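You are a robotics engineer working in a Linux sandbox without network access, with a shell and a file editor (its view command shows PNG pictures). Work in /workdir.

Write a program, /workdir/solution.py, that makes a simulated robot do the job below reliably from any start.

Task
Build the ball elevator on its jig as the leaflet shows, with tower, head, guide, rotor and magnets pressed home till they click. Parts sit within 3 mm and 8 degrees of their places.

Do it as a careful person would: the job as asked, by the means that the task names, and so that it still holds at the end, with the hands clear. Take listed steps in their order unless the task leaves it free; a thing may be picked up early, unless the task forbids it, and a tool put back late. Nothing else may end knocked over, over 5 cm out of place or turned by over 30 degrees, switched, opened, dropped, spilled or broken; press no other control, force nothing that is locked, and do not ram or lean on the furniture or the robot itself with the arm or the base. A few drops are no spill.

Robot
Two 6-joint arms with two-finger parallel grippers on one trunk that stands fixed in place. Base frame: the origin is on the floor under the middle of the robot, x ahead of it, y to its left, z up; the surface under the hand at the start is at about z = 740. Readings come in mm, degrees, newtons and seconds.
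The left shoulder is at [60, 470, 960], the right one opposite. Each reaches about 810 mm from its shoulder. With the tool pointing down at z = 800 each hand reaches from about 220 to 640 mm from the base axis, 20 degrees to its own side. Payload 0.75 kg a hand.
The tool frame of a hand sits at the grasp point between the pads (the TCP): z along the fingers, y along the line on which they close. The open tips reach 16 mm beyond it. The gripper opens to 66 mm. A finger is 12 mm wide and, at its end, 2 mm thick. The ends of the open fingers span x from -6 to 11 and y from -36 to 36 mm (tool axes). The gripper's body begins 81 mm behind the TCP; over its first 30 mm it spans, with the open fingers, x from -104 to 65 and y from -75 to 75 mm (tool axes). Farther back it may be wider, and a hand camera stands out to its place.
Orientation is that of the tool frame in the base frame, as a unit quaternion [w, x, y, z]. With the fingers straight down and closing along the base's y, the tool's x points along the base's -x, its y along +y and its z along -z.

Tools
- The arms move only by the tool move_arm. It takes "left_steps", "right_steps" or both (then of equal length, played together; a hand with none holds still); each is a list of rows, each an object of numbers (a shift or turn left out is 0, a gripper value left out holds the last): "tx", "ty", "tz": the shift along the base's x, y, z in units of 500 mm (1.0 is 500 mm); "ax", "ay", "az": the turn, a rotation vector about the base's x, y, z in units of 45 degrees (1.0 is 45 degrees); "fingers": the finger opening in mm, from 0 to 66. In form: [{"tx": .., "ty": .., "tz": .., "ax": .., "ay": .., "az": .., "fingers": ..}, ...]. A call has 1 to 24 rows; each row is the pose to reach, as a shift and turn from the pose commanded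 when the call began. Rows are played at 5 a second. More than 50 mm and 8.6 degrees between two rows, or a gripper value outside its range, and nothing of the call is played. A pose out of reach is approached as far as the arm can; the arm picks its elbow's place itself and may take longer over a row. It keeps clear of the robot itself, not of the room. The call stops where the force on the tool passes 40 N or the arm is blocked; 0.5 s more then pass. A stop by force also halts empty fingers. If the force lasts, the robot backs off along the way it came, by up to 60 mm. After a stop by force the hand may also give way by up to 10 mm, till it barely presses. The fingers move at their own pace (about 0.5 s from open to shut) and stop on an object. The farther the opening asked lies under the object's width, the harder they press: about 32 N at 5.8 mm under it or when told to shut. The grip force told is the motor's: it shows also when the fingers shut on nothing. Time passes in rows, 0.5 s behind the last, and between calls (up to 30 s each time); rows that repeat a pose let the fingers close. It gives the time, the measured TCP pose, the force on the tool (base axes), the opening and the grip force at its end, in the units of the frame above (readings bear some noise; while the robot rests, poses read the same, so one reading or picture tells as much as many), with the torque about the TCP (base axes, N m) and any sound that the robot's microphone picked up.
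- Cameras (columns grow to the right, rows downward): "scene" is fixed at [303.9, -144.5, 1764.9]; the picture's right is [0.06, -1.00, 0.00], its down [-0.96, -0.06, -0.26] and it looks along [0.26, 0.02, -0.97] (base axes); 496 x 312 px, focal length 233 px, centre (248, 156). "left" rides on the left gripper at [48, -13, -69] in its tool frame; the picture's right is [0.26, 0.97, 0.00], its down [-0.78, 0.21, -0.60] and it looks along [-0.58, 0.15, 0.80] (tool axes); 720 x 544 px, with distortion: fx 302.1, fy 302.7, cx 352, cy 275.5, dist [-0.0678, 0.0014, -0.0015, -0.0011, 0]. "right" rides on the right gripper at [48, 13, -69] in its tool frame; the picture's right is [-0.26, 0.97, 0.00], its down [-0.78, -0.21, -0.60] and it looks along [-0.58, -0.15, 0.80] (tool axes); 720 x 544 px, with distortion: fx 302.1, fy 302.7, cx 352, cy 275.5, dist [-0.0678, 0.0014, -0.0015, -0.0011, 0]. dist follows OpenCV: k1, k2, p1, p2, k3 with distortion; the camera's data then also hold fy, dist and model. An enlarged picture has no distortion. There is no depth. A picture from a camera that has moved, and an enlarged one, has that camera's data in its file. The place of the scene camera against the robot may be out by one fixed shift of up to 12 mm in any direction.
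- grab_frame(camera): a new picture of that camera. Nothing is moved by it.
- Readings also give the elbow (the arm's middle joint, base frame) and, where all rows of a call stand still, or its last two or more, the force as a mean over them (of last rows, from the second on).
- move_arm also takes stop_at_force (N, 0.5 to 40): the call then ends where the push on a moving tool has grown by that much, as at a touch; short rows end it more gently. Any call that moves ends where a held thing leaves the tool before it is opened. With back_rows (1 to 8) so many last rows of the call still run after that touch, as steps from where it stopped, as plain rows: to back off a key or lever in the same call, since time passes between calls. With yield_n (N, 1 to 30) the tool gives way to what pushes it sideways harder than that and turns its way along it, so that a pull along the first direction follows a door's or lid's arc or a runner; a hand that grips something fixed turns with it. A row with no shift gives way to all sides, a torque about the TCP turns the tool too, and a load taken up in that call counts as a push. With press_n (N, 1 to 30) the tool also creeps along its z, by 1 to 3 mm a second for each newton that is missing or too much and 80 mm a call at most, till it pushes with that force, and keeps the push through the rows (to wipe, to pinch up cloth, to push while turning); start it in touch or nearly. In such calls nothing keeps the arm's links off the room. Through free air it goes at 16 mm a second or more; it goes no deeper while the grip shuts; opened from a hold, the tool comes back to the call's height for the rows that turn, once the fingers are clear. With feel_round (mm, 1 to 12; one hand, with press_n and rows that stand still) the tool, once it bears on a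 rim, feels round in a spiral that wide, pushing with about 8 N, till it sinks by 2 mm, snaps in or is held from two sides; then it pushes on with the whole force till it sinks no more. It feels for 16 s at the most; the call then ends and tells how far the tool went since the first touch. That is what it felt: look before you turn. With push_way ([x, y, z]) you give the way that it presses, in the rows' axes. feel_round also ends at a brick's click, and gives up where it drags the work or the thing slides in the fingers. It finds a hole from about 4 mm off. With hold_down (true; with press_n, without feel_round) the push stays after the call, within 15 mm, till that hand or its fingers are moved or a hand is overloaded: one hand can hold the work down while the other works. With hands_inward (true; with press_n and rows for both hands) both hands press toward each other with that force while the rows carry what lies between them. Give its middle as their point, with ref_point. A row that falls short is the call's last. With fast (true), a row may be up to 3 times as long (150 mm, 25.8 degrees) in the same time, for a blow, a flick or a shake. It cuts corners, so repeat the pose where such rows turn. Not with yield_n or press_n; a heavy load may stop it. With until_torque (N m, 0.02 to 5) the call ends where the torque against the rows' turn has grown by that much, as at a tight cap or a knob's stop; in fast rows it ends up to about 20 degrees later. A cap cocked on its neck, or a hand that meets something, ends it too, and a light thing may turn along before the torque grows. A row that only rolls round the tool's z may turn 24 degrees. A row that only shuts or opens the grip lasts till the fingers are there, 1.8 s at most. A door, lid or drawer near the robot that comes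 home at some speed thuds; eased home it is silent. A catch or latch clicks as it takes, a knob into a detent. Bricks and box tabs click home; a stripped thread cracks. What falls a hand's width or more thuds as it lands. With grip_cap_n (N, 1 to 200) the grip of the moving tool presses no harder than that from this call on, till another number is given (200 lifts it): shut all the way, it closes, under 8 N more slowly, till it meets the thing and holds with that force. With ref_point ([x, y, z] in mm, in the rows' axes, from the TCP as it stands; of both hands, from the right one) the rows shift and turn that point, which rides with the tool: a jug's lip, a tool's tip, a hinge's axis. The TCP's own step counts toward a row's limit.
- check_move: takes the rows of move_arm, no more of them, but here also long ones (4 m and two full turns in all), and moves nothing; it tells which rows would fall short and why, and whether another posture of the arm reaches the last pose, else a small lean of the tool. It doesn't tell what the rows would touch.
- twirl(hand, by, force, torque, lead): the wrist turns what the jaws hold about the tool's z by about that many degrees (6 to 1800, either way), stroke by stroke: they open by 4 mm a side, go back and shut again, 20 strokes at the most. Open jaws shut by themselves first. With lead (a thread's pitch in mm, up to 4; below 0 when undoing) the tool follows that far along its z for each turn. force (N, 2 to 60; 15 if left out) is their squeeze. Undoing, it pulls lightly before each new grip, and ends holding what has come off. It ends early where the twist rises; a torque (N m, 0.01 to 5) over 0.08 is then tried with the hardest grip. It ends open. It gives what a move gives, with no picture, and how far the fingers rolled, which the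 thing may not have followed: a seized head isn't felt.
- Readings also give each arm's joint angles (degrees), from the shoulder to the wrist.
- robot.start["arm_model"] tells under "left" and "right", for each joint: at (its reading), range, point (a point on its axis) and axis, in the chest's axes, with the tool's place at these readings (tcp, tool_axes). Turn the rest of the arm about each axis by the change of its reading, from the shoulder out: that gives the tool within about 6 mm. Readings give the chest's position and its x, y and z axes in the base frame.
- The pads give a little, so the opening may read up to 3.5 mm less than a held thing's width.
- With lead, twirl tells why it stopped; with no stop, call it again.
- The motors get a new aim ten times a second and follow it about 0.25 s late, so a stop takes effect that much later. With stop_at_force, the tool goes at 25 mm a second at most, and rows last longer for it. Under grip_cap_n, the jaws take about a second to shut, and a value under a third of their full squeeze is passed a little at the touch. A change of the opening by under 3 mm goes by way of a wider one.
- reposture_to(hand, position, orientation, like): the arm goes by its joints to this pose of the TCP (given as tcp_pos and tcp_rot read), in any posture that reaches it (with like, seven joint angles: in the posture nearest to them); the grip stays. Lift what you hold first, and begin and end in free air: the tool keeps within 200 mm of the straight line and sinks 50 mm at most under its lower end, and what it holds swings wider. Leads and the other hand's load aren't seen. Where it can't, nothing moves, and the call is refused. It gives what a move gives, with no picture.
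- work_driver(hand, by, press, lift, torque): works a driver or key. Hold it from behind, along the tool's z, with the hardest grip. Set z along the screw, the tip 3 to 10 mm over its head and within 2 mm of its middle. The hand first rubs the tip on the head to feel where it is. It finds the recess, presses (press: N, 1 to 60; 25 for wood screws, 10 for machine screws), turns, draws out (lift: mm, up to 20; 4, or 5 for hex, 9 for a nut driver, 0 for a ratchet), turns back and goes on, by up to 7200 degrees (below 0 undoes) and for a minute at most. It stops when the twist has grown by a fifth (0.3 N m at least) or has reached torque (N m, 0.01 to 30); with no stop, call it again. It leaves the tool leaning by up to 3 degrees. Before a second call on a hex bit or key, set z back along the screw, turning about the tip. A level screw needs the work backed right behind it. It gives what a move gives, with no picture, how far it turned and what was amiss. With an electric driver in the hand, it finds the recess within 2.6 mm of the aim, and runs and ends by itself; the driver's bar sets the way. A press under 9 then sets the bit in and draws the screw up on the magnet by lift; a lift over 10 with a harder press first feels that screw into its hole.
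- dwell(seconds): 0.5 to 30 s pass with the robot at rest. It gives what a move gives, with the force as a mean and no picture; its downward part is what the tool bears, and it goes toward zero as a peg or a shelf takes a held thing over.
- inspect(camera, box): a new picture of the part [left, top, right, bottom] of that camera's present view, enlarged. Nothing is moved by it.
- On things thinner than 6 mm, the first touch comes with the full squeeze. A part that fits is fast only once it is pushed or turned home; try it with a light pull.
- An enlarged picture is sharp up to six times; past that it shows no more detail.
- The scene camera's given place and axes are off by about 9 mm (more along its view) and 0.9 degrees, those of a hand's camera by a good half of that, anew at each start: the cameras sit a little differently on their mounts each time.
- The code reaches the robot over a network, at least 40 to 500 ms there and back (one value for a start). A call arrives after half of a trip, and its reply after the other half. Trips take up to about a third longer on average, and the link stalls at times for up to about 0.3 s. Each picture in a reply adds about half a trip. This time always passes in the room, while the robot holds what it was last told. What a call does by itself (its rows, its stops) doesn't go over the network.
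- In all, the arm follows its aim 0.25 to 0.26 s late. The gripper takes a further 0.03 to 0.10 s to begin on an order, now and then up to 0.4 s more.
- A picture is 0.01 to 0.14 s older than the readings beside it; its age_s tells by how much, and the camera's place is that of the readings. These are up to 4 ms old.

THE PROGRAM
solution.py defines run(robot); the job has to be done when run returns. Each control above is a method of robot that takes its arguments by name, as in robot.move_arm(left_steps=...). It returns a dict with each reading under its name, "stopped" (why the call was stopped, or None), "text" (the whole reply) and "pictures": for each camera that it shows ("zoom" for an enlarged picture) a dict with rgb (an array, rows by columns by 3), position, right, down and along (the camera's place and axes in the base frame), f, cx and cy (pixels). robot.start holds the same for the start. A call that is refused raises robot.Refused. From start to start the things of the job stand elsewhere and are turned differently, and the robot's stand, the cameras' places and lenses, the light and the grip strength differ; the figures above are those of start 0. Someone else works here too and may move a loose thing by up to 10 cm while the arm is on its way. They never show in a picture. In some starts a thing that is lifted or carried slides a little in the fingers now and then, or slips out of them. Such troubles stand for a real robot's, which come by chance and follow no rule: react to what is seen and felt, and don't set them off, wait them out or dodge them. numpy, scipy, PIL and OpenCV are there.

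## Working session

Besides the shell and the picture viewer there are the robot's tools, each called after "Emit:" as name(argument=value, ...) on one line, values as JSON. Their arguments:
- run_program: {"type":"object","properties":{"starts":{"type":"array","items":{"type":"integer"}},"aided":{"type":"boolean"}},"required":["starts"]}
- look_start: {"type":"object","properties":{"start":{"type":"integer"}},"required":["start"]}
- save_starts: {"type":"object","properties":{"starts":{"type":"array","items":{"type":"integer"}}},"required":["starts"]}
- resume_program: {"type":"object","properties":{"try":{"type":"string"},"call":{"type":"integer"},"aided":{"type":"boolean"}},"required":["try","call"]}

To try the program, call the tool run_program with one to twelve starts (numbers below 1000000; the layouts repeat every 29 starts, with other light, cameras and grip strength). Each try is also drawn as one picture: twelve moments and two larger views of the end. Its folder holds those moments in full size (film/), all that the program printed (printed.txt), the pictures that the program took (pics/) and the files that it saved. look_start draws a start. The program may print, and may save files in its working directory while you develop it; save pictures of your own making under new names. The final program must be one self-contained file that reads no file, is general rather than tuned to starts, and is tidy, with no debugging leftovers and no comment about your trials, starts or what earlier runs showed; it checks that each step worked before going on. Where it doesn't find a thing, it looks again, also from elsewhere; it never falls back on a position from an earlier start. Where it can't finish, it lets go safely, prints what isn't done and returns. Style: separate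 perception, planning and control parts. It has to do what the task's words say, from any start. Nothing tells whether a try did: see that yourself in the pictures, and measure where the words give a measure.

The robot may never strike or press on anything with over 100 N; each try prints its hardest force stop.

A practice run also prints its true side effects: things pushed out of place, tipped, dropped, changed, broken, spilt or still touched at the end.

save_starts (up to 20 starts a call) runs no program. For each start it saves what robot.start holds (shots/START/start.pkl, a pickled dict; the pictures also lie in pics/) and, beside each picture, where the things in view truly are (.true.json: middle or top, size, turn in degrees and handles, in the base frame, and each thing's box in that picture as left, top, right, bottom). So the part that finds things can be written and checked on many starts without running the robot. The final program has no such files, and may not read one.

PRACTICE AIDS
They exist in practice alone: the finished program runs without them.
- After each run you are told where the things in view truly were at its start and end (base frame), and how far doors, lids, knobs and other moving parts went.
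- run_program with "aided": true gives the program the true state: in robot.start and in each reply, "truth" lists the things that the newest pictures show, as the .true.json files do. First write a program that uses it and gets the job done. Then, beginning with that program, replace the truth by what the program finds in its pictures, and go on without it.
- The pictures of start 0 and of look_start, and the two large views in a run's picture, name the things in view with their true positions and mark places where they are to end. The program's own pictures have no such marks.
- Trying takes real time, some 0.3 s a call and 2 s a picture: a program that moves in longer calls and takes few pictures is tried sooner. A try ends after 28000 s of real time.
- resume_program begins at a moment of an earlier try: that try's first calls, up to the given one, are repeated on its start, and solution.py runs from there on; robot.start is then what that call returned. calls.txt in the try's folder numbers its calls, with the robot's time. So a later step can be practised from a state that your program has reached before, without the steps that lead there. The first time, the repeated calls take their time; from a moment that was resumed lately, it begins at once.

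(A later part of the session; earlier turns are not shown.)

```bash
cd /workdir && cat src/00_head.py src/10_geometry.py src/15_kinematics.py src/20_shapes.py
```

```text
"""Builds the ball elevator on its jig with two soft arms and their hand cameras.

Lengths are in mm and angles in degrees. A pose is a 4 x 4 matrix.
The file runs from geometry and shapes through perception and planning to control and the job itself.
"""
import itertools
from collections import namedtuple
from functools import cached_property, lru_cache

import cv2
import numpy as np
from scipy.spatial import ConvexHull, cKDTree
from scipy.spatial.transform import Rotation


class Setback(Exception):
    """A step didn't go as planned."""


# ======================================================================================================
# Geometry
# ======================================================================================================

X, Y, Z = np.eye(3)
RAD = np.pi / 180
norm = np.linalg.norm


def first(items):
    return items[0]


def unit(v):
    v = np.asarray(v, float)
    return v / np.maximum(norm(v, axis=-1, keepdims=True), 1e-12)


def pose(position=(0, 0, 0), axes=None):
    T = np.eye(4)
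    T[:3, 3] = position
    if axes is not None:
        T[:3, :3] = axes
    return T


def shift(x=0.0, y=0.0, z=0.0):
    return pose((x, y, z))


def turn(vector):
    """The pose turned by this rotation vector."""
    return pose(axes=cv2.Rodrigues(np.asarray(vector, float) * RAD)[0])


def turn_about(point, vector):
    return pose(point) @ turn(vector) @ pose(-np.asarray(point, float))


def turn_of(T):
    return Rotation.from_matrix(T[:3, :3]).as_rotvec(degrees=True)


def turn_between(a, b):
    """The shortest rotation vector that takes direction a to direction b."""
    return unit(np.cross(a, b)) * angle_between(a, b)


def angle_between(a, b):
    return np.arccos(np.clip((unit(a) * unit(b)).sum(-1), -1, 1)) / RAD


def inverse(T):
    return np.linalg.inv(T)


def apply(T, points):
    return np.asarray(points, float) @ T[:3, :3].T + T[:3, 3]


def apply_each(stack, point):
    return stack[..., :3, :3] @ point + stack[..., :3, 3]


def nudged(T, step):
    """T moved by a shift and a rotation vector given in its own axes."""
    return T @ pose(step[:3]) @ turn(step[3:])


def difference(A, B):
    """The step for which nudged(A, step) is B."""
    E = inverse(A) @ B
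    return np.r_[E[:3, 3], turn_of(E)]


def gap(A, B):
    """Distance and angle between two poses."""
    step = difference(A, B)
    return norm(step[:3]), norm(step[3:])


def axes_from(z, y):
    """Axes with this z, and y as near to the given one as can be; works on stacks of vectors."""
    z, y = np.broadcast_arrays(unit(z), y)
    x = unit(np.cross(y, z))
    return np.stack([x, np.cross(z, x), z], -1)


def poses(positions, axes):
    positions, _ = np.broadcast_arrays(positions, axes[..., 0])
    T = np.zeros(positions.shape[:-1] + (4, 4))
    T[..., :3, :3], T[..., :3, 3], T[..., 3, 3] = axes, positions, 1
    return T


def heading(azimuth, elevation=0.0):
    a, e = np.broadcast_arrays(np.multiply(azimuth, RAD), np.multiply(elevation, RAD))
    return np.stack([np.cos(a) * np.cos(e), np.sin(a) * np.cos(e), np.sin(e)], -1)


def carry_over(T):
    """The matrix that gives a small step of a frame as the step of frame T, which rides on it."""
    back = T[:3, :3].T
    M = np.zeros((6, 6))
    M[:3, :3] = M[3:, 3:] = back
    M[:3, 3:] = back @ np.cross(np.eye(3), T[:3, 3]).T * RAD
    return M


def box(x0, x1, y0, y1, z0, z1):
    return np.array(list(itertools.product((x0, x1), (y0, y1), (z0, z1))), float)


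def prism(outline, low, high, axis=2):
    """The corners of a convex outline drawn out along an axis."""
    outline = np.asarray(outline, float)
    return np.vstack([np.insert(outline, axis, level, axis=1) for level in (low, high)])


def circle(radius, centre=(0, 0), sides=24):
    return centre + radius * (1 + 3.3 / sides ** 2) * heading(np.arange(sides) * 360 / sides)[:, :2]


def rounded(x0, x1, y0, y1, radius):
    corners = [(x1 - radius, y1 - radius), (x0 + radius, y1 - radius),
               (x0 + radius, y0 + radius), (x1 - radius, y0 + radius)]
    return np.vstack([c + radius * heading(90 * k + np.linspace(0, 90, 5))[:, :2] for k, c in enumerate(corners)])


def mirrored(half):
    """An outline from its half at positive y."""
    return np.vstack([half, np.multiply(half, (1, -1))])


def planes_of(corners):
    planes = ConvexHull(corners).equations
    alike = np.abs(planes[:, None] - planes[None]).max(-1) < 1e-4
    return planes[alike.argmax(1) == np.arange(len(planes))]


def clipped(corners, plane):
    """The part of a convex piece behind a plane, or None."""
    height = corners @ plane[:3] + plane[3]
    if height.min() > -1e-3:
        return None
    low, high = height < -1e-6, height > 1e-6
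    share = (height[low][:, None] / (height[low][:, None] - height[high]))[..., None]
    crossings = corners[low][:, None] * (1 - share) + corners[high] * share
    points = np.vstack([corners[~high], crossings.reshape(-1, 3)])
    return points[ConvexHull(points).vertices]


def carved(pieces, *holes):
    """Convex pieces that fill the given ones less the convex holes."""
    for hole in holes:
        kept, planes = [], planes_of(hole)
        for piece in pieces:
            rest, outside = piece, []
            for plane in planes:
                outside.append(clipped(rest, -plane))
                rest = clipped(rest, plane)
                if rest is None:
                    break
            kept += [piece] if rest is None else [part for part in outside if part is not None]
        pieces = kept
    return pieces


class Shape:
    """A solid made of convex pieces, with points along its edges and over its surface."""

    def __init__(self, pieces, colour="plain", spacing=1.0):
        self.pieces, self.colour, self.spacing = [np.asarray(p, float) for p in pieces], colour, spacing
        planes = [planes_of(p) for p in self.pieces]
        self.planes = np.vstack(planes).astype(np.float32)
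        ends = np.cumsum([len(p) for p in planes])
        self.spans = [slice(a, b) for a, b in zip(np.r_[0, ends], ends)]
        corners = np.vstack(self.pieces)
        self.corners = corners[ConvexHull(corners).vertices]
        self.low, self.high = corners.min(0), corners.max(0)
        self.centre = (self.low + self.high) / 2
        self.radius = norm(corners - self.centre, axis=1).max()

    def heights(self, points):
        return self.planes[:, :3] @ np.asarray(points, np.float32).T + self.planes[:, 3:]

    def distance(self, points):
        """A lower bound of each point's distance; negative inside."""
        heights = self.heights(points)
        return np.min([heights[span].max(0) for span in self.spans], 0)

    def blocks(self, starts, ends, margin):
        """Which of the straight lines pass through the solid, grown by the margin."""
        a = self.heights(starts) - np.float32(margin)
        rate = self.heights(np.atleast_2d(ends)) - np.float32(margin) - a
        falling = rate < 0
        crossing = -a / np.where(falling, rate - np.float32(1e-9), rate + np.float32(1e-9))
        enter, leave = np.where(falling, crossing, np.float32(0)), np.where(falling, np.float32(1), crossing)
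        hit = np.zeros(len(starts), bool)
        for span in self.spans:
            hit |= enter[span].max(0, initial=0) < leave[span].min(0, initial=1)
        return hit

    @cached_property
    def edges(self):
        """Points on the edges, their directions, the normals of the two faces, and the inner angles."""
        points, ways, faces = [], [], []
        for piece in self.pieces:
            hull = ConvexHull(piece)
            normals = hull.equations[:, :3]
            for i, k in zip(*np.nonzero(hull.neighbors > np.arange(len(normals))[:, None])):
                if normals[i] @ normals[hull.neighbors[i, k]] < 0.9999:
                    a, b = piece[np.delete(hull.simplices[i], k)]
                    count = max(1, round(norm(b - a) / self.spacing))
                    points.append(a + np.outer((np.arange(count) + 0.5) / count, b - a))
                    ways += [b - a] * count
                    faces += [normals[i]] * count
        points, ways, one = np.vstack(points), unit(ways), np.array(faces)
        pairs = cKDTree(points).query_pairs(0.55 * self.spacing, output_type="ndarray").T
        twice = (np.abs((ways[pairs[0]] * ways[pairs[1]]).sum(1)) > 0.9999) & \
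                (norm(np.cross(points[pairs[0]] - points[pairs[1]], ways[pairs[0]]), axis=1) < 0.01)
        points, ways, one = (np.delete(a, pairs[1][twice], 0) for a in (points, ways, one))
        two = np.cross(ways, one)

        def around(angle):
            angle = np.reshape(angle, (-1, 1)) * RAD
            return one * np.cos(angle) + two * np.sin(angle)

        def solid(angle):
            return self.distance(points + 0.05 * around(angle)) < 1e-4

        def border(angle, entering):
            for step in 30 / 2 ** np.arange(1, 7):
                angle = np.where(solid(angle + step) == entering, angle, angle + step)
            return angle

        inside = np.stack([solid(a) for a in range(7, 367, 30)], 1)
        enters, leaves = ~inside & np.roll(inside, -1, 1), inside & ~np.roll(inside, -1, 1)
        begin, end = border(7.0 + 30 * enters.argmax(1), True), border(7.0 + 30 * leaves.argmax(1), False)
        inner = (end - begin) % 360
        real = (enters.sum(1) == 1) & (np.abs(inner - 180) > 4)
        return tuple(a[real] for a in (points, ways, around(begin - 90), around(end + 90), inner))

    @cached_property
    def middle(self):
        """The centre of the solid's volume."""
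        grid = np.stack(np.meshgrid(*np.linspace(self.low, self.high, 22).T), -1).reshape(-1, 3)
        return grid[self.distance(grid) < 0].mean(0)

    @cached_property
    def skin(self):
        """A few dozen points spread over the solid's edges."""
        points = np.vstack([self.corners, self.edges[0]])
        chosen, distance = [], norm(points - self.centre, axis=1)
        for _ in range(48):
            chosen.append(points[distance.argmax()])
            distance = np.minimum(distance, norm(points - chosen[-1], axis=1))
        return np.array(chosen)

    def outline(self, eye, most=400):
        """The edge points seen from the eye: places, directions, the way outwards, and whether on the rim."""
        points, ways, one, two, inner = self.edges
        sight = eye - points
        faces_a, faces_b = (sight * one).sum(1) > 0, (sight * two).sum(1) > 0
        hiding = (faces_a != faces_b) & (inner < 180)
        index = np.flatnonzero(hiding | faces_a & faces_b & (np.abs(inner - 180) > 32))
        index = index[::1 + len(index) // (2 * most)]
        index = index[~self.blocks(points[index], eye, -0.02)]
        outwards = unit(np.cross(ways[index], sight[index]))
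        outwards *= np.sign((outwards * (one[index] + two[index])).sum(1))[:, None]
        rim = hiding[index]
        beside = points[index][rim] + 0.3 * outwards[rim]
        rim[rim] = ~self.blocks(beside, beside + 2 * self.radius * unit(beside - eye), 0)
        return points[index], ways[index], outwards, rim


# ======================================================================================================
# The arms' kinematics (six joints; all functions work on stacks of postures)
# ======================================================================================================

HANDS = ("left", "right")
SIDE = {"left": 1.0, "right": -1.0}
UPPER_ARM, UPPER_BEND, FOREARM, WRIST_TO_TCP = 305.85, 11.227, 300.0, 199.75
JOINT_LOW = np.array([-40, -60, 36, -168, 12, -168.0])
JOINT_HIGH = np.array([95, 66, 150, 168, 116, 168.0])


def other_hand(hand):
    return HANDS[1 - HANDS.index(hand)]


def spin(axis, angles):
    """Rotation matrices about one of the three axes."""
    c, s = np.cos(angles * RAD), np.sin(angles * RAD)
    i, j = (axis + 1) % 3, (axis + 2) % 3
    R = np.zeros(np.shape(angles) + (3, 3))
    R[..., axis, axis], R[..., i, i], R[..., j, j], R[..., i, j], R[..., j, i] = 1, c, c, -s, s
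    return R


class Chain:
    """The links of one arm."""

    TOOL = np.array([[0, 0, 1.0], [0, 1, 0], [-1, 0, 0]])

    def __init__(self, hand, shoulder):
        self.shoulder, self.stand = np.asarray(shoulder, float), np.eye(3)
        self.signs = np.where([1, 0, 0, 1, 0, 1], -SIDE[hand], 1)

    def links(self, q):
        """The tool's pose, and each joint's place and axis."""
        q = np.moveaxis(np.asarray(q, float) * self.signs, -1, 0)
        waist = self.stand @ spin(2, q[0])
        elbow = self.shoulder + UPPER_ARM * (waist @ spin(1, q[1] + UPPER_BEND))[..., 2]
        forearm = waist @ spin(1, q[1] + q[2] - 90) @ spin(0, q[3])
        wrist = elbow + FOREARM * forearm[..., 0]
        hand = forearm @ spin(1, q[4]) @ spin(0, q[5])
        shoulder = np.broadcast_to(self.shoulder, elbow.shape)
        places = np.stack([shoulder, shoulder, elbow, wrist, wrist, wrist], -2)
        axes = np.stack([waist[..., 2], waist[..., 1], waist[..., 1], forearm[..., 0], forearm[..., 1], hand[..., 0]], -2)
        return poses(wrist + WRIST_TO_TCP * hand[..., 0], hand @ self.TOOL), places, axes * self.signs[:, None]

    def tool(self, q):
        return self.links(q)[0]

    def rates(self, q):
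        """The tool's step, in its own axes, for one degree of each joint."""
        T, places, axes = self.links(q)
        return np.hstack([np.cross(axes, T[:3, 3] - places) @ T[:3, :3] * RAD, axes @ T[:3, :3]]).T

    def posture(self, T):
        """The joint angles that give the tool this pose; out of reach, the elbow comes out straight."""
        wrist = (T[..., :3, 3] - WRIST_TO_TCP * T[..., :3, 2] - self.shoulder) @ self.stand
        span = norm(wrist, axis=-1)
        lean = np.arctan2(np.hypot(wrist[..., 0], wrist[..., 1]), wrist[..., 2]) / RAD
        rise, drop = (np.arccos(np.clip((a * a + span * span - b * b) / (2 * a * span), -1, 1)) / RAD
                      for a, b in ((UPPER_ARM, FOREARM), (FOREARM, UPPER_ARM)))
        waist, shoulder = np.arctan2(wrist[..., 1], wrist[..., 0]) / RAD, lean - rise - UPPER_BEND
        M = np.swapaxes(self.stand @ spin(2, waist) @ spin(1, lean + drop - 90), -1, -2) @ T[..., :3, :3] @ self.TOOL.T
        roll, twist = np.arctan2(M[..., 1, 0], -M[..., 2, 0]), np.arctan2(M[..., 0, 1], M[..., 0, 2])
        bend = np.arccos(np.clip(M[..., 0, 0], -1, 1))
        return np.stack([waist, shoulder, lean + drop - shoulder, roll / RAD, bend / RAD, twist / RAD], -1) * self.signs

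    def loads(self, q):
        """About the torque (N m) that the arm's own weight puts on each joint."""
        T, places, axes = self.links(q)
        shoulder, elbow, wrist = places[..., 1, :], places[..., 2, :], places[..., 3, :]
        masses = [(0.8, 0.3 * shoulder + 0.7 * elbow, 2), (0.75, 0.4 * elbow + 0.6 * wrist, 3),
                  (1.0, T[..., :3, :] @ [-18, 0, -115, 1], 6)]
        return sum(mass * 9.81e-3 * np.cross(at[..., None, :] - places, axes)[..., 2] * (np.arange(6) < joints)
                   for mass, at, joints in masses)


# ======================================================================================================
# The kit and the fingers (a part's front is its -x, its top its +z, as it sits in the elevator)
# ======================================================================================================

TABLE = 740.0
MIDDLE = np.array([460, -60, TABLE])
TRAY_FLOOR = 4.0
ROTOR_ARM = 48.0


def tenon(outline, depth, chamfer):
    outline = np.asarray(outline, float)
    return np.vstack([prism(outline, chamfer - depth, 0),
                      prism(outline - chamfer * np.sign(outline - outline.mean(0)), -depth, 0)])


def oblong(x0, x1, y0, y1):
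    return list(itertools.product((x0, x1), (y0, y1)))


def jig_shape():
    pocket = mirrored([(-45.55, 14.2), (-30.25, 29.5), (40.3, 29.5), (45.55, 24.2)])
    return Shape(carved([prism(rounded(-75, 75, -55, 55, 7.5), 2.5, 14)], prism(pocket, 9, 20)), "blue", 2.0)


def foot_shape():
    body = np.vstack([prism(mirrored([(-45, 14), (-30, 29), (40, 29), (45, 24)]), 1.45, 14),
                      prism(mirrored([(-43.5, 13.4), (-29.4, 27.5), (39.4, 27.5), (43.5, 23.4)]), 0, 0)])
    socket = prism(mirrored([(11.3, 14.3), (31.8, 10.2)]), 5.1, 20)
    ramp = prism([(-22.15, 12.5), (8.3, 10.15), (8.3, 20), (-22.15, 20)], -16.25, -1.75, 0)
    groove = np.vstack([prism(circle(8, (0, 19.75)), -45.1, -45.1, 0), prism(circle(8, (0, 18.5)), -16, -16, 0)])
    return Shape(carved([body], socket, ramp, groove), "plain", 1.3)


def tower_shape():
    arch = np.vstack([circle(6.9, (0, 29.35)), [(-6.9, 5.65), (6.9, 5.65)]])
    body = carved([prism(rounded(-14.52, 14.52, -21, 21, 1.4), 0, 62.3)],
                  box(-20, 20, -8.27, 8.27, 54.3, 80), box(-11.87, 20, -10.27, 10.27, 54.3, 80),
                  box(8.97, 12.23, -13.25, 13.25, 42.5, 80), box(8.97, 20, -8, 8, 42.5, 80),
                  box(-11.25, 5.25, 13.1, 18.15, 54.5, 80), box(-8.72, 2.72, -18.15, -13.1, 54.5, 80),
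                  prism(arch, -20, 20, 0))
    return Shape(body + [tenon(mirrored([(-10, 14), (10, 10.05)]), 9.3, 1.15)])


def head_shape():
    waist = box(-11.45, 11.45, -13.15, 13.5, 28.6, 28.6)
    legs = carved([np.vstack([box(-11.45, 11.45, -21, 21, 0, 11.9), waist])], box(-20, 20, -10.5, 10.5, -1, 8.4))
    top = carved([np.vstack([waist, box(-21.45, 15.05, -16.05, 24.1, 47, 56.8)])],
                 prism(mirrored([(-17.28, 4.28), (-0.76, 3.02)]) + (0, 15.6), 48.6, 80),
                 prism(circle(8.23, (0, 62.36)), -40, 40, 0))
    tenons = [tenon(oblong(-8, 8, 13.35, 17.9), 8, 0.95), tenon(oblong(-5.45, 5.45, -17.9, -13.35), 8, 0.95)]
    return Shape(legs + top + tenons)


def cover_shape():
    plate = np.vstack([box(0, 2.65, -12.95, 12.95, 0.9, 34), box(0.9, 1.75, -11.9, 11.9, 0, 0)])
    return Shape([plate, box(0, 9.4, -12.95, 12.95, 23.45, 34)], "green", 0.8)


def guide_shape():
    outer = [(-12.5, 3.93), (-19.95, 0.61), (-25.06, -4.96), (-28.73, -12.54), (-30.79, -20.41), (-31.17, -26.75)]
    inner = [(-12.5, -5.5), (-14.02, -7.97), (-17.07, -9.35), (-19.68, -14.08), (-24.6, -23.57), (-26.24, -28.49)]
    wall = [prism(outer[i:i + 2] + inner[i:i + 2], 0, 13.2) for i in range(5)]
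    peg = tenon(mirrored([(-8.1, 3.97), (8.1, 2.83)]), 8.1, 1.0)
    return Shape(wall + [box(-13.15, 10, -7.45, 5.85, 0, 13.2), peg], "green", 0.8)


def motor_shape():
    can = prism(circle(10.26), 13.77, 30.64, 0)
    can = clipped(clipped(can, np.array([0, 0, 1, -8.08])), np.array([0, 0, -1, -8.08]))
    cap = prism(oblong(-6.35, 6.35, -8.2, 8.2) + oblong(-10.04, 10.04, -3.1, 3.1), 30.64, 34, 0)
    plates = [prism(rounded(-8.2, 8.2, -8.2, 8.2, 0.8), x, x + 1.08, 0) for x in (0, 6.15, 12.69)]
    shaft = np.vstack([prism(circle(2.05), -9.8, 0, 0), prism(circle(1.0), -10.5, 0, 0)])
    pieces = [can, cap, shaft, prism(circle(4.14), -1.02, 0, 0), box(0, 13.77, -7.3, 7.3, -6.4, 6.4)] + plates
    return Shape([0.98 * piece for piece in pieces], "plain", 0.8)


def rotor_shape():
    """The rotor lies on its back, with the knob along +z."""
    ring = carved([prism(circle(8, (ROTOR_ARM, 0)), 0, 9.6)], prism(circle(5.24, (ROTOR_ARM, 0)), 2.95, 20))
    arm = ring + [box(0, ROTOR_ARM - 6, -4.98, 4.98, 0, 9.6)]
    arms = [apply(turn(Z * angle), piece) for angle in (0, 120, 240) for piece in arm]
    return Shape(arms + [prism(circle(11.1), 0, 9.6), prism(circle(7.93), 9.6, 22.7)], "green", 1.2)


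def tray_shape(holders):
    rim = carved([prism(rounded(-110, 110, -110, 110, 6), 0, 10)], prism(rounded(-107, 107, -107, 107, 3), 4, 20))
    return Shape(rim + holders, "plain", 3.0)


RINGS = [(-80, 72), (-40, 72), (0, 72)]
SHAPES = {
    "jig": jig_shape(), "foot": foot_shape(), "tower": tower_shape(), "cover": cover_shape(),
    "motor": motor_shape(), "head": head_shape(), "guide": guide_shape(), "rotor": rotor_shape(),
    "magnet": Shape([np.vstack([prism(circle(5), 0.85, 14.15), prism(circle(4.15), 0, 15)])], "plain", 0.8),
    "leaflet": Shape([prism([(-96, 0), (96, 0), (38, 265)], -210, 210, 1)], "plain", 6.0),
    "table": Shape([box(-400, 400, -625, 625, -25, 0)], "plain", 20.0),
    "dark tray": tray_shape([box(64, 77, 35.5, 73, 4, 19)]),
    "white tray": tray_shape([prism(rounded(24, 86, 38, 90, 4), 4, 13)] + [prism(circle(9, c, 12), 4, 9) for c in RINGS]),
}
PARTS = ("foot", "tower", "cover", "motor", "head", "guide", "rotor", "magnet", "magnet", "magnet")

# How each part joins the elevator: what it goes into and at which pose, how deep it goes along its own -z, the point
# that goes in first, and whether it clicks.
Join = namedtuple("Join", "host seat depth nose clicks")
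JOINS = {
    "foot": Join("jig", shift(z=9), 5, (0, 0, 0), False),
    "tower": Join("foot", shift(21.55, 0, 14), 9, (0, 0, -9), True),
    "cover": Join("tower", shift(9.3, 0, 42.5), 19.8, (1.3, 0, 0), False),
    "motor": Join("tower", shift(-24.8, 0, 62.3), 8, (22, 0, -8), False),
    "head": Join("tower", shift(-3, 0, 62.3), 8, (0, 0, -8), True),
    "guide": Join("head", shift(-9.02, 15.6, 56.8), 8.1, (0, 0, -8.1), True),
    "rotor": Join("motor", pose((-1.5, 0, 0), axes_from(-X, -Y)), 8.8, (0, 0, 0), True),
    "magnet": Join("rotor", shift(ROTOR_ARM, 0, 2.95), 6.65, (0, 0, 0), True),
}
USUAL_RESTS = {"cover": 5, "guide": 12, "magnet": 2}


def twins(kind):
    """The turns that leave a part as it looks."""
    if kind == "rotor":
        return [turn(Z * angle) for angle in (0, 120, 240)]
    return [np.eye(4)] + [turn(X * 180)] * (kind == "motor") + [turn_about((0, 0, 7.5), X * 180)] * (kind == "magnet")


FINGER_END = np.vstack([box(-1.23, 8.66, 0, 1.69, 15.26, 15.26), box(-17.58, 17.81, 4.59, 21.62, -30, -30)])
FINGER_BACK = [np.vstack([box(-16, 15.5, 3.2, 17.5, -24, -24), box(-24, 27, 4, 26, -42, -50), box(-21, 20, 5, 26, -58, -58)]),
               box(-21, 19, 0, 24, -81, -56)]
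HAND_BODY = Shape([box(-20, 16, -74, 74, -103, -78), box(-28, 26, -28, 28, -230, -100), box(-110, -28, -22, 22, -138, -96),
                   box(16, 70, -26, 26, -100, -68)], "black")
PAD = np.array([3.7, 0, 13.5])
WIDE_OPEN = 66.0


@lru_cache(maxsize=32)
def finger_shape(opening, whole=True):
    """Both fingers in the tool frame; without their back parts, they keep only the edges that are exact."""
    pieces = [FINGER_END] + FINGER_BACK * whole
    shape = Shape([(piece + Y * opening / 2) * (1, side, 1) for piece in pieces for side in (1, -1)], "black", 0.7)
    if not whole:
        shape.edges = tuple(a[shape.edges[0][:, 2] > -18] for a in shape.edges)
    return shape
```

```bash
cd /workdir && cat src/30_vision.py src/35_map.py
```

```text
# ======================================================================================================
# Perception: fitting shapes to the edges in pictures
# ======================================================================================================

class Body:
    """Something with a pose, and mostly a shape. One that is mounted on another moves with it."""

    def __init__(self, T, shape=None, on=None):
        self.local, self.shape, self.on = np.array(T, float), shape, on

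    @property
    def T(self):
        return self.local if self.on is None else self.on.T @ self.local

    @property
    def centre(self):
        return apply(self.T, self.shape.centre)

    @property
    def pieces(self):
        T = self.T
        return [apply(T, piece) for piece in self.shape.pieces]

    def chain(self):
        return [self] + ([] if self.on is None else self.on.chain())

    def distance(self, points):
        return self.shape.distance(apply(inverse(self.T), points))

    def hides(self, points, eye, margin):
        back = inverse(self.T)
        points, eye = apply(back, points), apply(back, eye)
        off_line = norm(np.cross(unit(points - eye), self.shape.centre - eye), axis=1)
        hidden = off_line < self.shape.radius + margin
        if hidden.any():
            hidden[hidden] = self.shape.blocks(points[hidden], eye, margin)
        return hidden


class View:
    """A picture without distortion, and the camera (a Body: x right, y down, z along) that took it."""

    def __init__(self, picture, camera, limb=None, reading=None, screens=()):
        """The limb carried the camera and read these joint angles; the screens are the robot's parts in the way."""
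        self.rgb, self.f, self.camera = np.ascontiguousarray(picture["rgb"]), float(picture["f"]), camera
        self.limb, self.reading, self.screens = limb, reading, list(screens)
        self.middle = np.array([picture["cx"], picture["cy"]], float) - 0.5
        self.size = np.array(self.rgb.shape[1::-1])
        self.layers = {}

    @property
    def eye(self):
        return self.camera.T[:3, 3]

    def through(self, camera):
        """The same picture, taken to come from another camera."""
        return View(dict(rgb=self.rgb, f=self.f, cx=self.middle[0] + 0.5, cy=self.middle[1] + 0.5), camera)

    def project(self, points):
        local = apply(inverse(self.camera.T), points)
        return self.middle + self.f * local[..., :2] / np.maximum(local[..., 2:], 1.0)

    def shows(self, pixels, border=3):
        return ((pixels > border) & (pixels < self.size - 1 - border)).all(-1)

    def rays(self, pixels):
        flat = (np.asarray(pixels, float) - self.middle) / self.f
        return unit(np.insert(flat, 2, 1, axis=-1)) @ self.camera.T[:3, :3].T

    def on_level(self, pixels, z):
        rays = self.rays(pixels)
        return self.eye + rays * (z - self.eye[2]) / np.minimum(rays[..., 2:], -0.02)

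    def tint(self, colour):
        """How surely each pixel has this colour, from 0 to 1."""
        if colour not in self.layers:
            r, g, b = cv2.split(cv2.GaussianBlur(self.rgb, (0, 0), 0.7).astype(np.float32))
            if colour == "green":
                tint = (g - np.maximum(r, b) - 4) / (g + 15) * 3.2 - 0.2
            elif colour == "blue":
                tint = np.minimum((b - r - 3) / (b + 15) * 4 - 1.0, (b - g) / (b + 15) * 8 - 0.4)
            else:
                tint = np.minimum((np.minimum(r, 1.3 * g) - b - 4) / (r + 15) * 4 - 0.8, (r - g + 6) / 8)
            self.layers[colour] = np.clip(tint, 0, 1)
        return self.layers[colour]

    def slopes(self, level):
        """The colour gradients along the columns and rows, in the picture made 2 ** level times smaller."""
        if level not in self.layers:
            image = self.rgb
            for _ in range(level):
                image = cv2.pyrDown(image)
            image = cv2.GaussianBlur(image.astype(np.float32), (0, 0), 0.6 if level else 0.9)
            self.layers[level] = [cv2.Sobel(image, -1, *order, scale=0.125) for order in ((1, 0), (0, 1))]
        return self.layers[level]

    def cover(self, pieces, grow=0):
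        """The pixels that these convex pieces (base frame) cover, and so many more round them."""
        mask = np.zeros(self.size[::-1], np.uint8)
        for piece in pieces:
            if ((piece - self.eye) @ self.camera.T[:3, 2]).max() > 5:
                hull = cv2.convexHull(np.int32(np.rint(np.clip(self.project(piece), -2e4, 2e4))))
                cv2.fillConvexPoly(mask, hull, 1)
        return cv2.dilate(mask, disc(grow)) > 0

    def forget(self):
        self.layers = {}


def disc(radius):
    return cv2.getStructuringElement(cv2.MORPH_ELLIPSE, (2 * round(radius) + 1,) * 2)


def sample(image, pixels):
    pixels = np.asarray(pixels, np.float32)
    return cv2.remap(image, pixels[..., 0], pixels[..., 1], cv2.INTER_LINEAR, borderMode=cv2.BORDER_REPLICATE)


HUES = {"green": np.float32([-0.6, 1, -0.4]), "blue": np.float32([-1, 0.25, 0.55]),
        "black": np.float32([-0.33, -0.33, -0.33])}


class Trace:
    """The edges of one body as one view should show them, and the edges that it does show nearby."""

    def __init__(self, view, body, others=(), most=400):
        self.view, self.body = view, body
        T, eye = body.T, view.eye
        points, ways, outwards, rim = body.shape.outline(apply(inverse(T), eye), most)
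        world = apply(T, points)
        self.whole = len(points)
        seen = view.shows(view.project(world)) & (np.abs((unit(world - eye) * (ways @ T[:3, :3].T)).sum(1)) < 0.97)
        for other in view.screens + list(others):
            if other is not body and seen.any():
                margin = 0.8 if other.shape.colour == "black" else -0.05
                seen[seen] = ~other.hides(world[seen] + unit(eye - world[seen]) * 0.4, eye, margin)
        self.points, self.rim, world = points[seen], rim[seen], world[seen]
        self.pixels = view.project(world)
        along = unit(view.project(world + 0.1 * ways[seen] @ T[:3, :3].T) - self.pixels)
        self.normals = along[:, ::-1] * (1, -1)
        out = view.project(world + 0.1 * outwards[seen] @ T[:3, :3].T) - self.pixels
        self.normals *= np.where((self.normals * out).sum(1) < 0, -1, 1)[:, None]
        self.scale = view.f / max(20.0, (body.centre - eye) @ view.camera.T[:3, 2])

    def __len__(self):
        return len(self.points)

    def search(self, reach):
        """Finds the three clearest edges within reach (pixels) across each point."""
        level = int(np.clip(np.ceil(np.log2(reach / 12)), 0, 3))
        steps = np.arange(-np.ceil(reach / 2 ** level) - 1, np.ceil(reach / 2 ** level) + 2)
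        lines = self.pixels[:, None] / 2 ** level + steps[:, None] * self.normals[:, None]
        aside = self.normals[:, None, ::-1] * (1.5, -1.5)
        gx, gy = ((sample(g, lines - aside) + sample(g, lines + aside)) / 2 for g in self.view.slopes(level))
        nx, ny = np.float32(self.normals).T[:, :, None, None]
        across, along = gx * nx + gy * ny, gx * ny - gy * nx
        strength = np.sqrt(np.einsum("ijk,ijk->ij", across, across) / 3)
        askew = np.sqrt(np.einsum("ijk,ijk->ij", along, along) / 3)
        trust = np.ones(len(self))
        hue = HUES.get(self.body.shape.colour)
        if hue is not None:
            strength[self.rim] = np.maximum(-across[self.rim] @ hue, 0)
            askew[self.rim] = np.abs(along[self.rim] @ hue)
            trust[~self.rim] = 0.6
        left, here, right = strength[:, :-2], strength[:, 1:-1], strength[:, 2:]
        clear = np.maximum(here - 1.5 * askew[:, 1:-1] - 0.5, 0) * (here >= left) * (here > right)
        best = np.argsort(-clear, axis=1)[:, :3]
        left, here, right, clear = (np.take_along_axis(a, best, 1) for a in (left, here, right, clear))
        offsets = (steps[best + 1] + 0.5 * (right - left) / np.maximum(2 * here - left - right, 1e-3)) * 2 ** level
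        self.found = (self.pixels * self.normals).sum(1)[:, None] + np.where(clear > 0, offsets, 0)
        halo = (np.abs(best - best[:, :1]) < 5) & (here < 0.25 * here[:, :1])
        self.clarity = clear / (clear + 2.5) * ~halo
        self.trust = trust

    def misses(self, tolerance):
        """For each point the way (pixels) to the edge that suits it best, and how far that edge is believed."""
        now = (self.view.project(apply(self.body.T, self.points)) * self.normals).sum(1)
        misses = self.found - now[:, None]
        belief = self.clarity * np.maximum(1 - (misses / tolerance) ** 2, 0) ** 2
        best = np.arange(len(self)), belief.argmax(1)
        return misses[best], belief[best]

    def weights(self, reach, share):
        """The misses and their weights in a fit that searched so far (mm) and admits that share of it."""
        miss, belief = self.misses(max(2.0, share * reach * self.scale))
        noise = 0.35 ** 2 + (max(0.05, 0.08 * reach) * self.scale) ** 2
        return miss, belief * self.trust / noise * min(1.0, 40 / len(self))

    def rates(self, body):
        """How fast each point crosses its edge, in pixels, as that body is nudged with it."""
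        camera, world = self.view.camera.T, apply(self.body.T, self.points)
        local = apply(inverse(camera), world)
        depth = np.maximum(local[:, 2:], 1.0)
        inward = (self.normals * local[:, :2]).sum(1, keepdims=True) / depth
        T = body.T
        rate = np.hstack([self.normals, -inward]) * self.view.f / depth @ camera[:3, :3].T @ T[:3, :3]
        return np.hstack([rate, np.cross(apply(inverse(T), world), rate) * RAD])

    def support(self, rim_only=False):
        """The share of the points that lie on an edge of the picture."""
        if len(self) < 8:
            return 0.0
        _, belief = self.misses(max(2.0, 0.45 * self.scale))
        weights = self.rim + 0.0 if rim_only else np.where(self.rim, 1.0, self.trust ** 3)
        return float(np.minimum(2.5 * belief, 1) @ weights / max(weights.sum(), 1))


class Tie:
    """What is known beforehand: a body's pose relative to another (or to the base frame), and how surely."""

    def __init__(self, body, spread, to=None, T=None, axes=None):
        """The spread is (mm, degrees), or six such numbers along and about the axes of a pose riding on the body."""
        self.body, self.to = body, to
        self.T = self.now() if T is None else T
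        spread = np.repeat(spread, 3) if len(spread) == 2 else np.asarray(spread)
        self.weights = np.diag(1.0 / spread) @ (np.eye(6) if axes is None else carry_over(axes))

    def now(self):
        return self.body.T if self.to is None else inverse(self.to.T) @ self.body.T

    def rows(self, free):
        J = np.zeros((6, 6 * len(free)))
        for i, body in enumerate(free):
            sign = (body in self.body.chain()) - (self.to is not None and body in self.to.chain())
            if sign:
                J[:, 6 * i:6 * i + 6] = sign * carry_over(inverse(body.T) @ self.body.T)
        return self.weights @ J, self.weights @ difference(self.now(), self.T)


def fit(pairs, free, ties, reaches, others=(), most=400):
    """Moves the free bodies (cameras too) till the bodies' edges lie on those of the views that they are paired with.

    Each reach (mm) is one round of searching for edges. Gives the last traces and the covariance of the free bodies.
    """
    traces, H = [], np.eye(6 * len(free))
    for reach in reaches:
        traces = [Trace(view, body, others, most) for view, body in pairs]
        used = [trace for trace in traces if len(trace) >= 8]
        for trace in used:
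            trace.search(max(3.0, reach * trace.scale))
        for share in (1.3, 0.9, 0.6, 0.45):
            H, pull = 1e-6 * np.eye(6 * len(free)), np.zeros(6 * len(free))
            for tie in ties:
                J, miss = tie.rows(free)
                H, pull = H + J.T @ J, pull + J.T @ miss
            for trace in used:
                miss, weights = trace.weights(reach, share)
                J = np.zeros((len(trace), 6 * len(free)))
                for i, body in enumerate(free):
                    sign = (body in trace.body.chain()) - (body in trace.view.camera.chain())
                    if sign:
                        J[:, 6 * i:6 * i + 6] = sign * trace.rates(body)
                weighted = J.T * weights
                H, pull = H + weighted @ J, pull + weighted @ miss
            for body, step in zip(free, np.linalg.solve(H, pull).reshape(-1, 6)):
                body.local = nudged(body.local, step)
    return traces, np.linalg.inv(H)


class Matcher:
    """Slides outlines over a view to find where they fit best, roughly but from far off."""

    BINS = 8

    def __init__(self, view, colour, cell):
        """The cell is the size, in pixels, of the steps of the search."""
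        self.view, self.cell, self.signed = view, max(1.0, cell), colour in ("green", "blue")
        image = -80 * view.tint(colour) if self.signed else view.rgb
        image = cv2.resize(image, None, fx=1 / self.cell, fy=1 / self.cell, interpolation=cv2.INTER_AREA)
        image = cv2.GaussianBlur(np.float32(image), (0, 0), 0.7)
        gx, gy = (np.atleast_3d(cv2.Sobel(image, -1, *order, scale=0.125)) for order in ((1, 0), (0, 1)))
        channel = (gx * gx + gy * gy).argmax(-1)[..., None]
        size, angle = cv2.cartToPolar(*(np.take_along_axis(g, channel, -1)[..., 0] for g in (gx, gy)))
        size = np.maximum(size - 0.7, 0)
        size, self.maps = size / (size + 3), []
        for k in range(self.BINS * (1 + self.signed)):
            match = np.cos(angle - np.float32(k * np.pi / self.BINS))
            match = np.maximum(match, 0) if self.signed else match
            for _ in range(3):
                match *= match
            match *= size
            self.maps.append(0.4 * match + 0.6 * cv2.dilate(match, np.ones((3, 3), np.uint8)))
        self.maps, self.pad = np.array(self.maps), 0

    def scores(self, points, ways):
        """How well edges at these points (any stack of them), running these ways, agree with the picture."""
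        pixels = self.view.project(points)
        along = self.view.project(points + ways) - pixels
        bins = np.rint(np.arctan2(-along[..., 0], along[..., 1]) / np.pi * self.BINS).astype(int) % self.BINS
        seen = self.view.shows(pixels, self.cell)
        cells = ((pixels + 0.5) / self.cell * seen[..., None]).astype(int) + self.pad
        return self.maps[bins, cells[..., 1], cells[..., 0]] * seen

    def slide(self, body, reach, others=()):
        """The best score of the body's outline within reach (mm) across the line of sight, and its pose there."""
        trace = Trace(self.view, body, others, most=70)
        keep = trace.rim if self.signed else np.ones(len(trace), bool)
        if keep.sum() < 8:
            return 0.0, body.T
        span = int(reach * trace.scale / self.cell) + 1
        if span >= self.pad:
            more = span + 2 - self.pad
            self.maps, self.pad = np.pad(self.maps, ((0, 0), (more, more), (more, more))), span + 2
        cells = np.rint((trace.pixels[keep] + 0.5) / self.cell - 0.5).astype(int) + self.pad - span
        angles = np.arctan2(trace.normals[keep, 1], trace.normals[keep, 0])
        bins = np.rint(angles / np.pi * self.BINS).astype(int) % len(self.maps)
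        total = np.zeros((2 * span + 1, 2 * span + 1), np.float32)
        for k, (u, v) in zip(bins, cells):
            total += self.maps[k, v:v + 2 * span + 1, u:u + 2 * span + 1]
        _, best, _, place = cv2.minMaxLoc(cv2.GaussianBlur(total, (0, 0), 0.6))
        eye, centre = self.view.eye, body.centre
        ray = self.view.rays(self.view.project(centre) + (np.array(place) - span) * self.cell)
        return best / keep.sum(), pose(eye + ray * norm(centre - eye) - centre) @ body.T


# ======================================================================================================
# Perception: how the arms truly stand, and where the things are
# ======================================================================================================

class Limb(Chain):
    """An arm with what is known of its errors.

    These are six joint offsets, six gives under its own weight, six for its camera's seat, and three for the height
    and tilt of its stand against the table.
    """

    USUAL = np.r_[np.zeros(7), 0.01, 0.01, 0.18, 0.11, np.zeros(10)]
    SPREAD = np.r_[1.5, 1.5, 1.5, 3, 3, 3, 0.001, 0.015, 0.025, 0.05, 0.06, 0.001, 4, 4, 7, 0.4, 0.4, 0.4, 2, 0.35, 0.35]
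    MOUNT, STAND = slice(12, 18), slice(18, 21)

    def __init__(self, hand, shoulder, told_mount):
        super().__init__(hand, shoulder)
        self.hand, self.told_shoulder, self.told_mount = hand, self.shoulder, told_mount
        self.assume(self.USUAL)

    def assume(self, errors):
        rise, *tilt = errors[self.STAND]
        stand = shift(z=rise) @ turn_about(MIDDLE, tilt + [0])
        self.errors, self.mount = errors, nudged(self.told_mount, errors[self.MOUNT])
        self.shoulder, self.stand = apply(stand, self.told_shoulder), stand[:3, :3]

    def true(self, reading):
        return reading + self.errors[:6] + self.errors[6:12] * self.loads(reading)

    def reading(self, q):
        return q - self.errors[:6] - self.errors[6:12] * self.loads(q - self.errors[:6])

    def camera(self, reading):
        return self.tool(self.true(reading)) @ self.mount

    def camera_rates(self, reading):
        """The camera's step, in its own axes, for one unit of each error."""
        joints = carry_over(self.mount) @ self.rates(self.true(reading))
        stand = carry_over(pose(-MIDDLE) @ self.camera(reading))[:, 2:5]
        return np.hstack([joints, joints * self.loads(reading), np.eye(6), stand])

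    def room(self, q):
        """How far (degrees) each posture stays from the nearest joint limit."""
        reading = q - self.errors[:6]
        return np.minimum(reading - JOINT_LOW, JOINT_HIGH - reading).min(-1)


class Thing(Body):
    """A part of the kit, or something that stands near it."""

    def __init__(self, kind, T, on=None):
        super().__init__(T, SHAPES[kind], on)
        self.kind = kind


def level_tie(body, across, height, tilt, yaw):
    """A tie to the body's present pose whose spreads are given in level axes about its centre."""
    return Tie(body, (across, across, height, tilt, tilt, yaw), axes=pose(body.shape.centre, body.T[:3, :3].T))


class Map:
    """Estimates the arms' errors and the things' poses together, from sightings by the hand cameras."""

    CAMERA_NOISE = np.diag(np.repeat([0.3, 0.1], 3) ** 2)

    def __init__(self, limbs):
        self.limbs, self.things, self.sightings = list(limbs), [], []
        shared = 0.9 * (np.arange(len(Limb.SPREAD)) >= Limb.STAND.start) * Limb.SPREAD ** 2
        self.covariance = np.diag(np.tile(Limb.SPREAD, 2) ** 2) + np.kron(1 - np.eye(2), np.diag(shared))
        self.expected = {limb: limb.errors.copy() for limb in self.limbs}

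    def span(self, item):
        size = len(Limb.SPREAD)
        if item in self.limbs:
            return np.arange(size) + size * self.limbs.index(item)
        return np.arange(6) + 2 * size + 6 * self.things.index(item)

    def seat_camera(self, limb, mount, covariance):
        errors, span = limb.errors.copy(), self.span(limb)[Limb.MOUNT]
        errors[Limb.MOUNT] = self.expected[limb][Limb.MOUNT] = difference(limb.told_mount, mount)
        limb.assume(errors)
        self.covariance[np.ix_(span, span)] = covariance + np.diag(np.array([0.2, 0.2, 0.4, 0.06, 0.06, 0.1]) ** 2)

    def add(self, thing, height=0.2, tilt=0.15):
        """Takes in a thing whose height and tilt are known to within these spreads."""
        self.things.append(thing)
        self.expected[thing], self.covariance = thing.T, np.pad(self.covariance, (0, 6))
        self.loosen(thing, 100, height, tilt, 30)

    def loosen(self, thing, *spreads):
        """Allows for the thing having moved by about these spreads (as for level_tie)."""
        weights, span = level_tie(thing, *spreads).weights, self.span(thing)
        self.covariance[np.ix_(span, span)] += inverse(weights.T @ weights)

    def drop(self, thing):
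        if thing in self.things:
            span = self.span(thing)
            self.covariance = np.delete(np.delete(self.covariance, span, 0), span, 1)
            self.things.remove(thing)
            self.sightings = [s for s in self.sightings if s[2] is not thing]

    def note(self, view, thing, T, traces):
        """Notes that the view showed the thing at pose T, by these traces."""
        relative, at = inverse(view.camera.T) @ T, Body(T)
        information = 1e-4 * np.eye(6)
        for trace in traces:
            if len(trace) >= 8:
                J = trace.rates(at)
                information += J.T * trace.weights(0.6, 0.5)[1] @ J
        carried = carry_over(relative)
        depth = np.r_[0.004 * (thing.shape.centre - inverse(relative)[:3, 3]), 0, 0, 0]
        noise = carried @ self.CAMERA_NOISE @ carried.T + np.outer(depth, depth)
        noise += np.diag(np.repeat([0.1, 10 / thing.shape.radius], 3) ** 2)
        self.sightings.append((view.limb, view.reading, thing, relative, inverse(inverse(information) + noise)))

    def solve(self, keep_open=False):
        """Brings everything into line with the sightings; unless they are kept open, they are then folded in."""
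        prior = inverse(self.covariance)
        for leniency in (1e4, 300, 40, 40):
            H = prior.copy()
            pull = prior @ np.concatenate([self.expected[limb] - limb.errors for limb in self.limbs]
                                          + [difference(thing.T, self.expected[thing]) for thing in self.things])
            for limb, reading, thing, relative, information in self.sightings:
                miss = difference(thing.T, limb.camera(reading) @ relative)
                J = np.hstack([-carry_over(relative) @ limb.camera_rates(reading), np.eye(6)])
                weighted = J.T @ information / (1 + miss @ information @ miss / leniency)
                span = np.r_[self.span(limb), self.span(thing)]
                H[np.ix_(span, span)] += weighted @ J
                pull[span] += weighted @ miss
            step = np.linalg.solve(H, pull)
            for limb in self.limbs:
                limb.errors = limb.errors + step[self.span(limb)]
            for thing in self.things:
                thing.local = nudged(thing.local, step[self.span(thing)])
        if not keep_open:
            self.covariance, self.sightings = inverse(H), []
            self.expected = {limb: limb.errors for limb in self.limbs} | {thing: thing.T for thing in self.things}
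```

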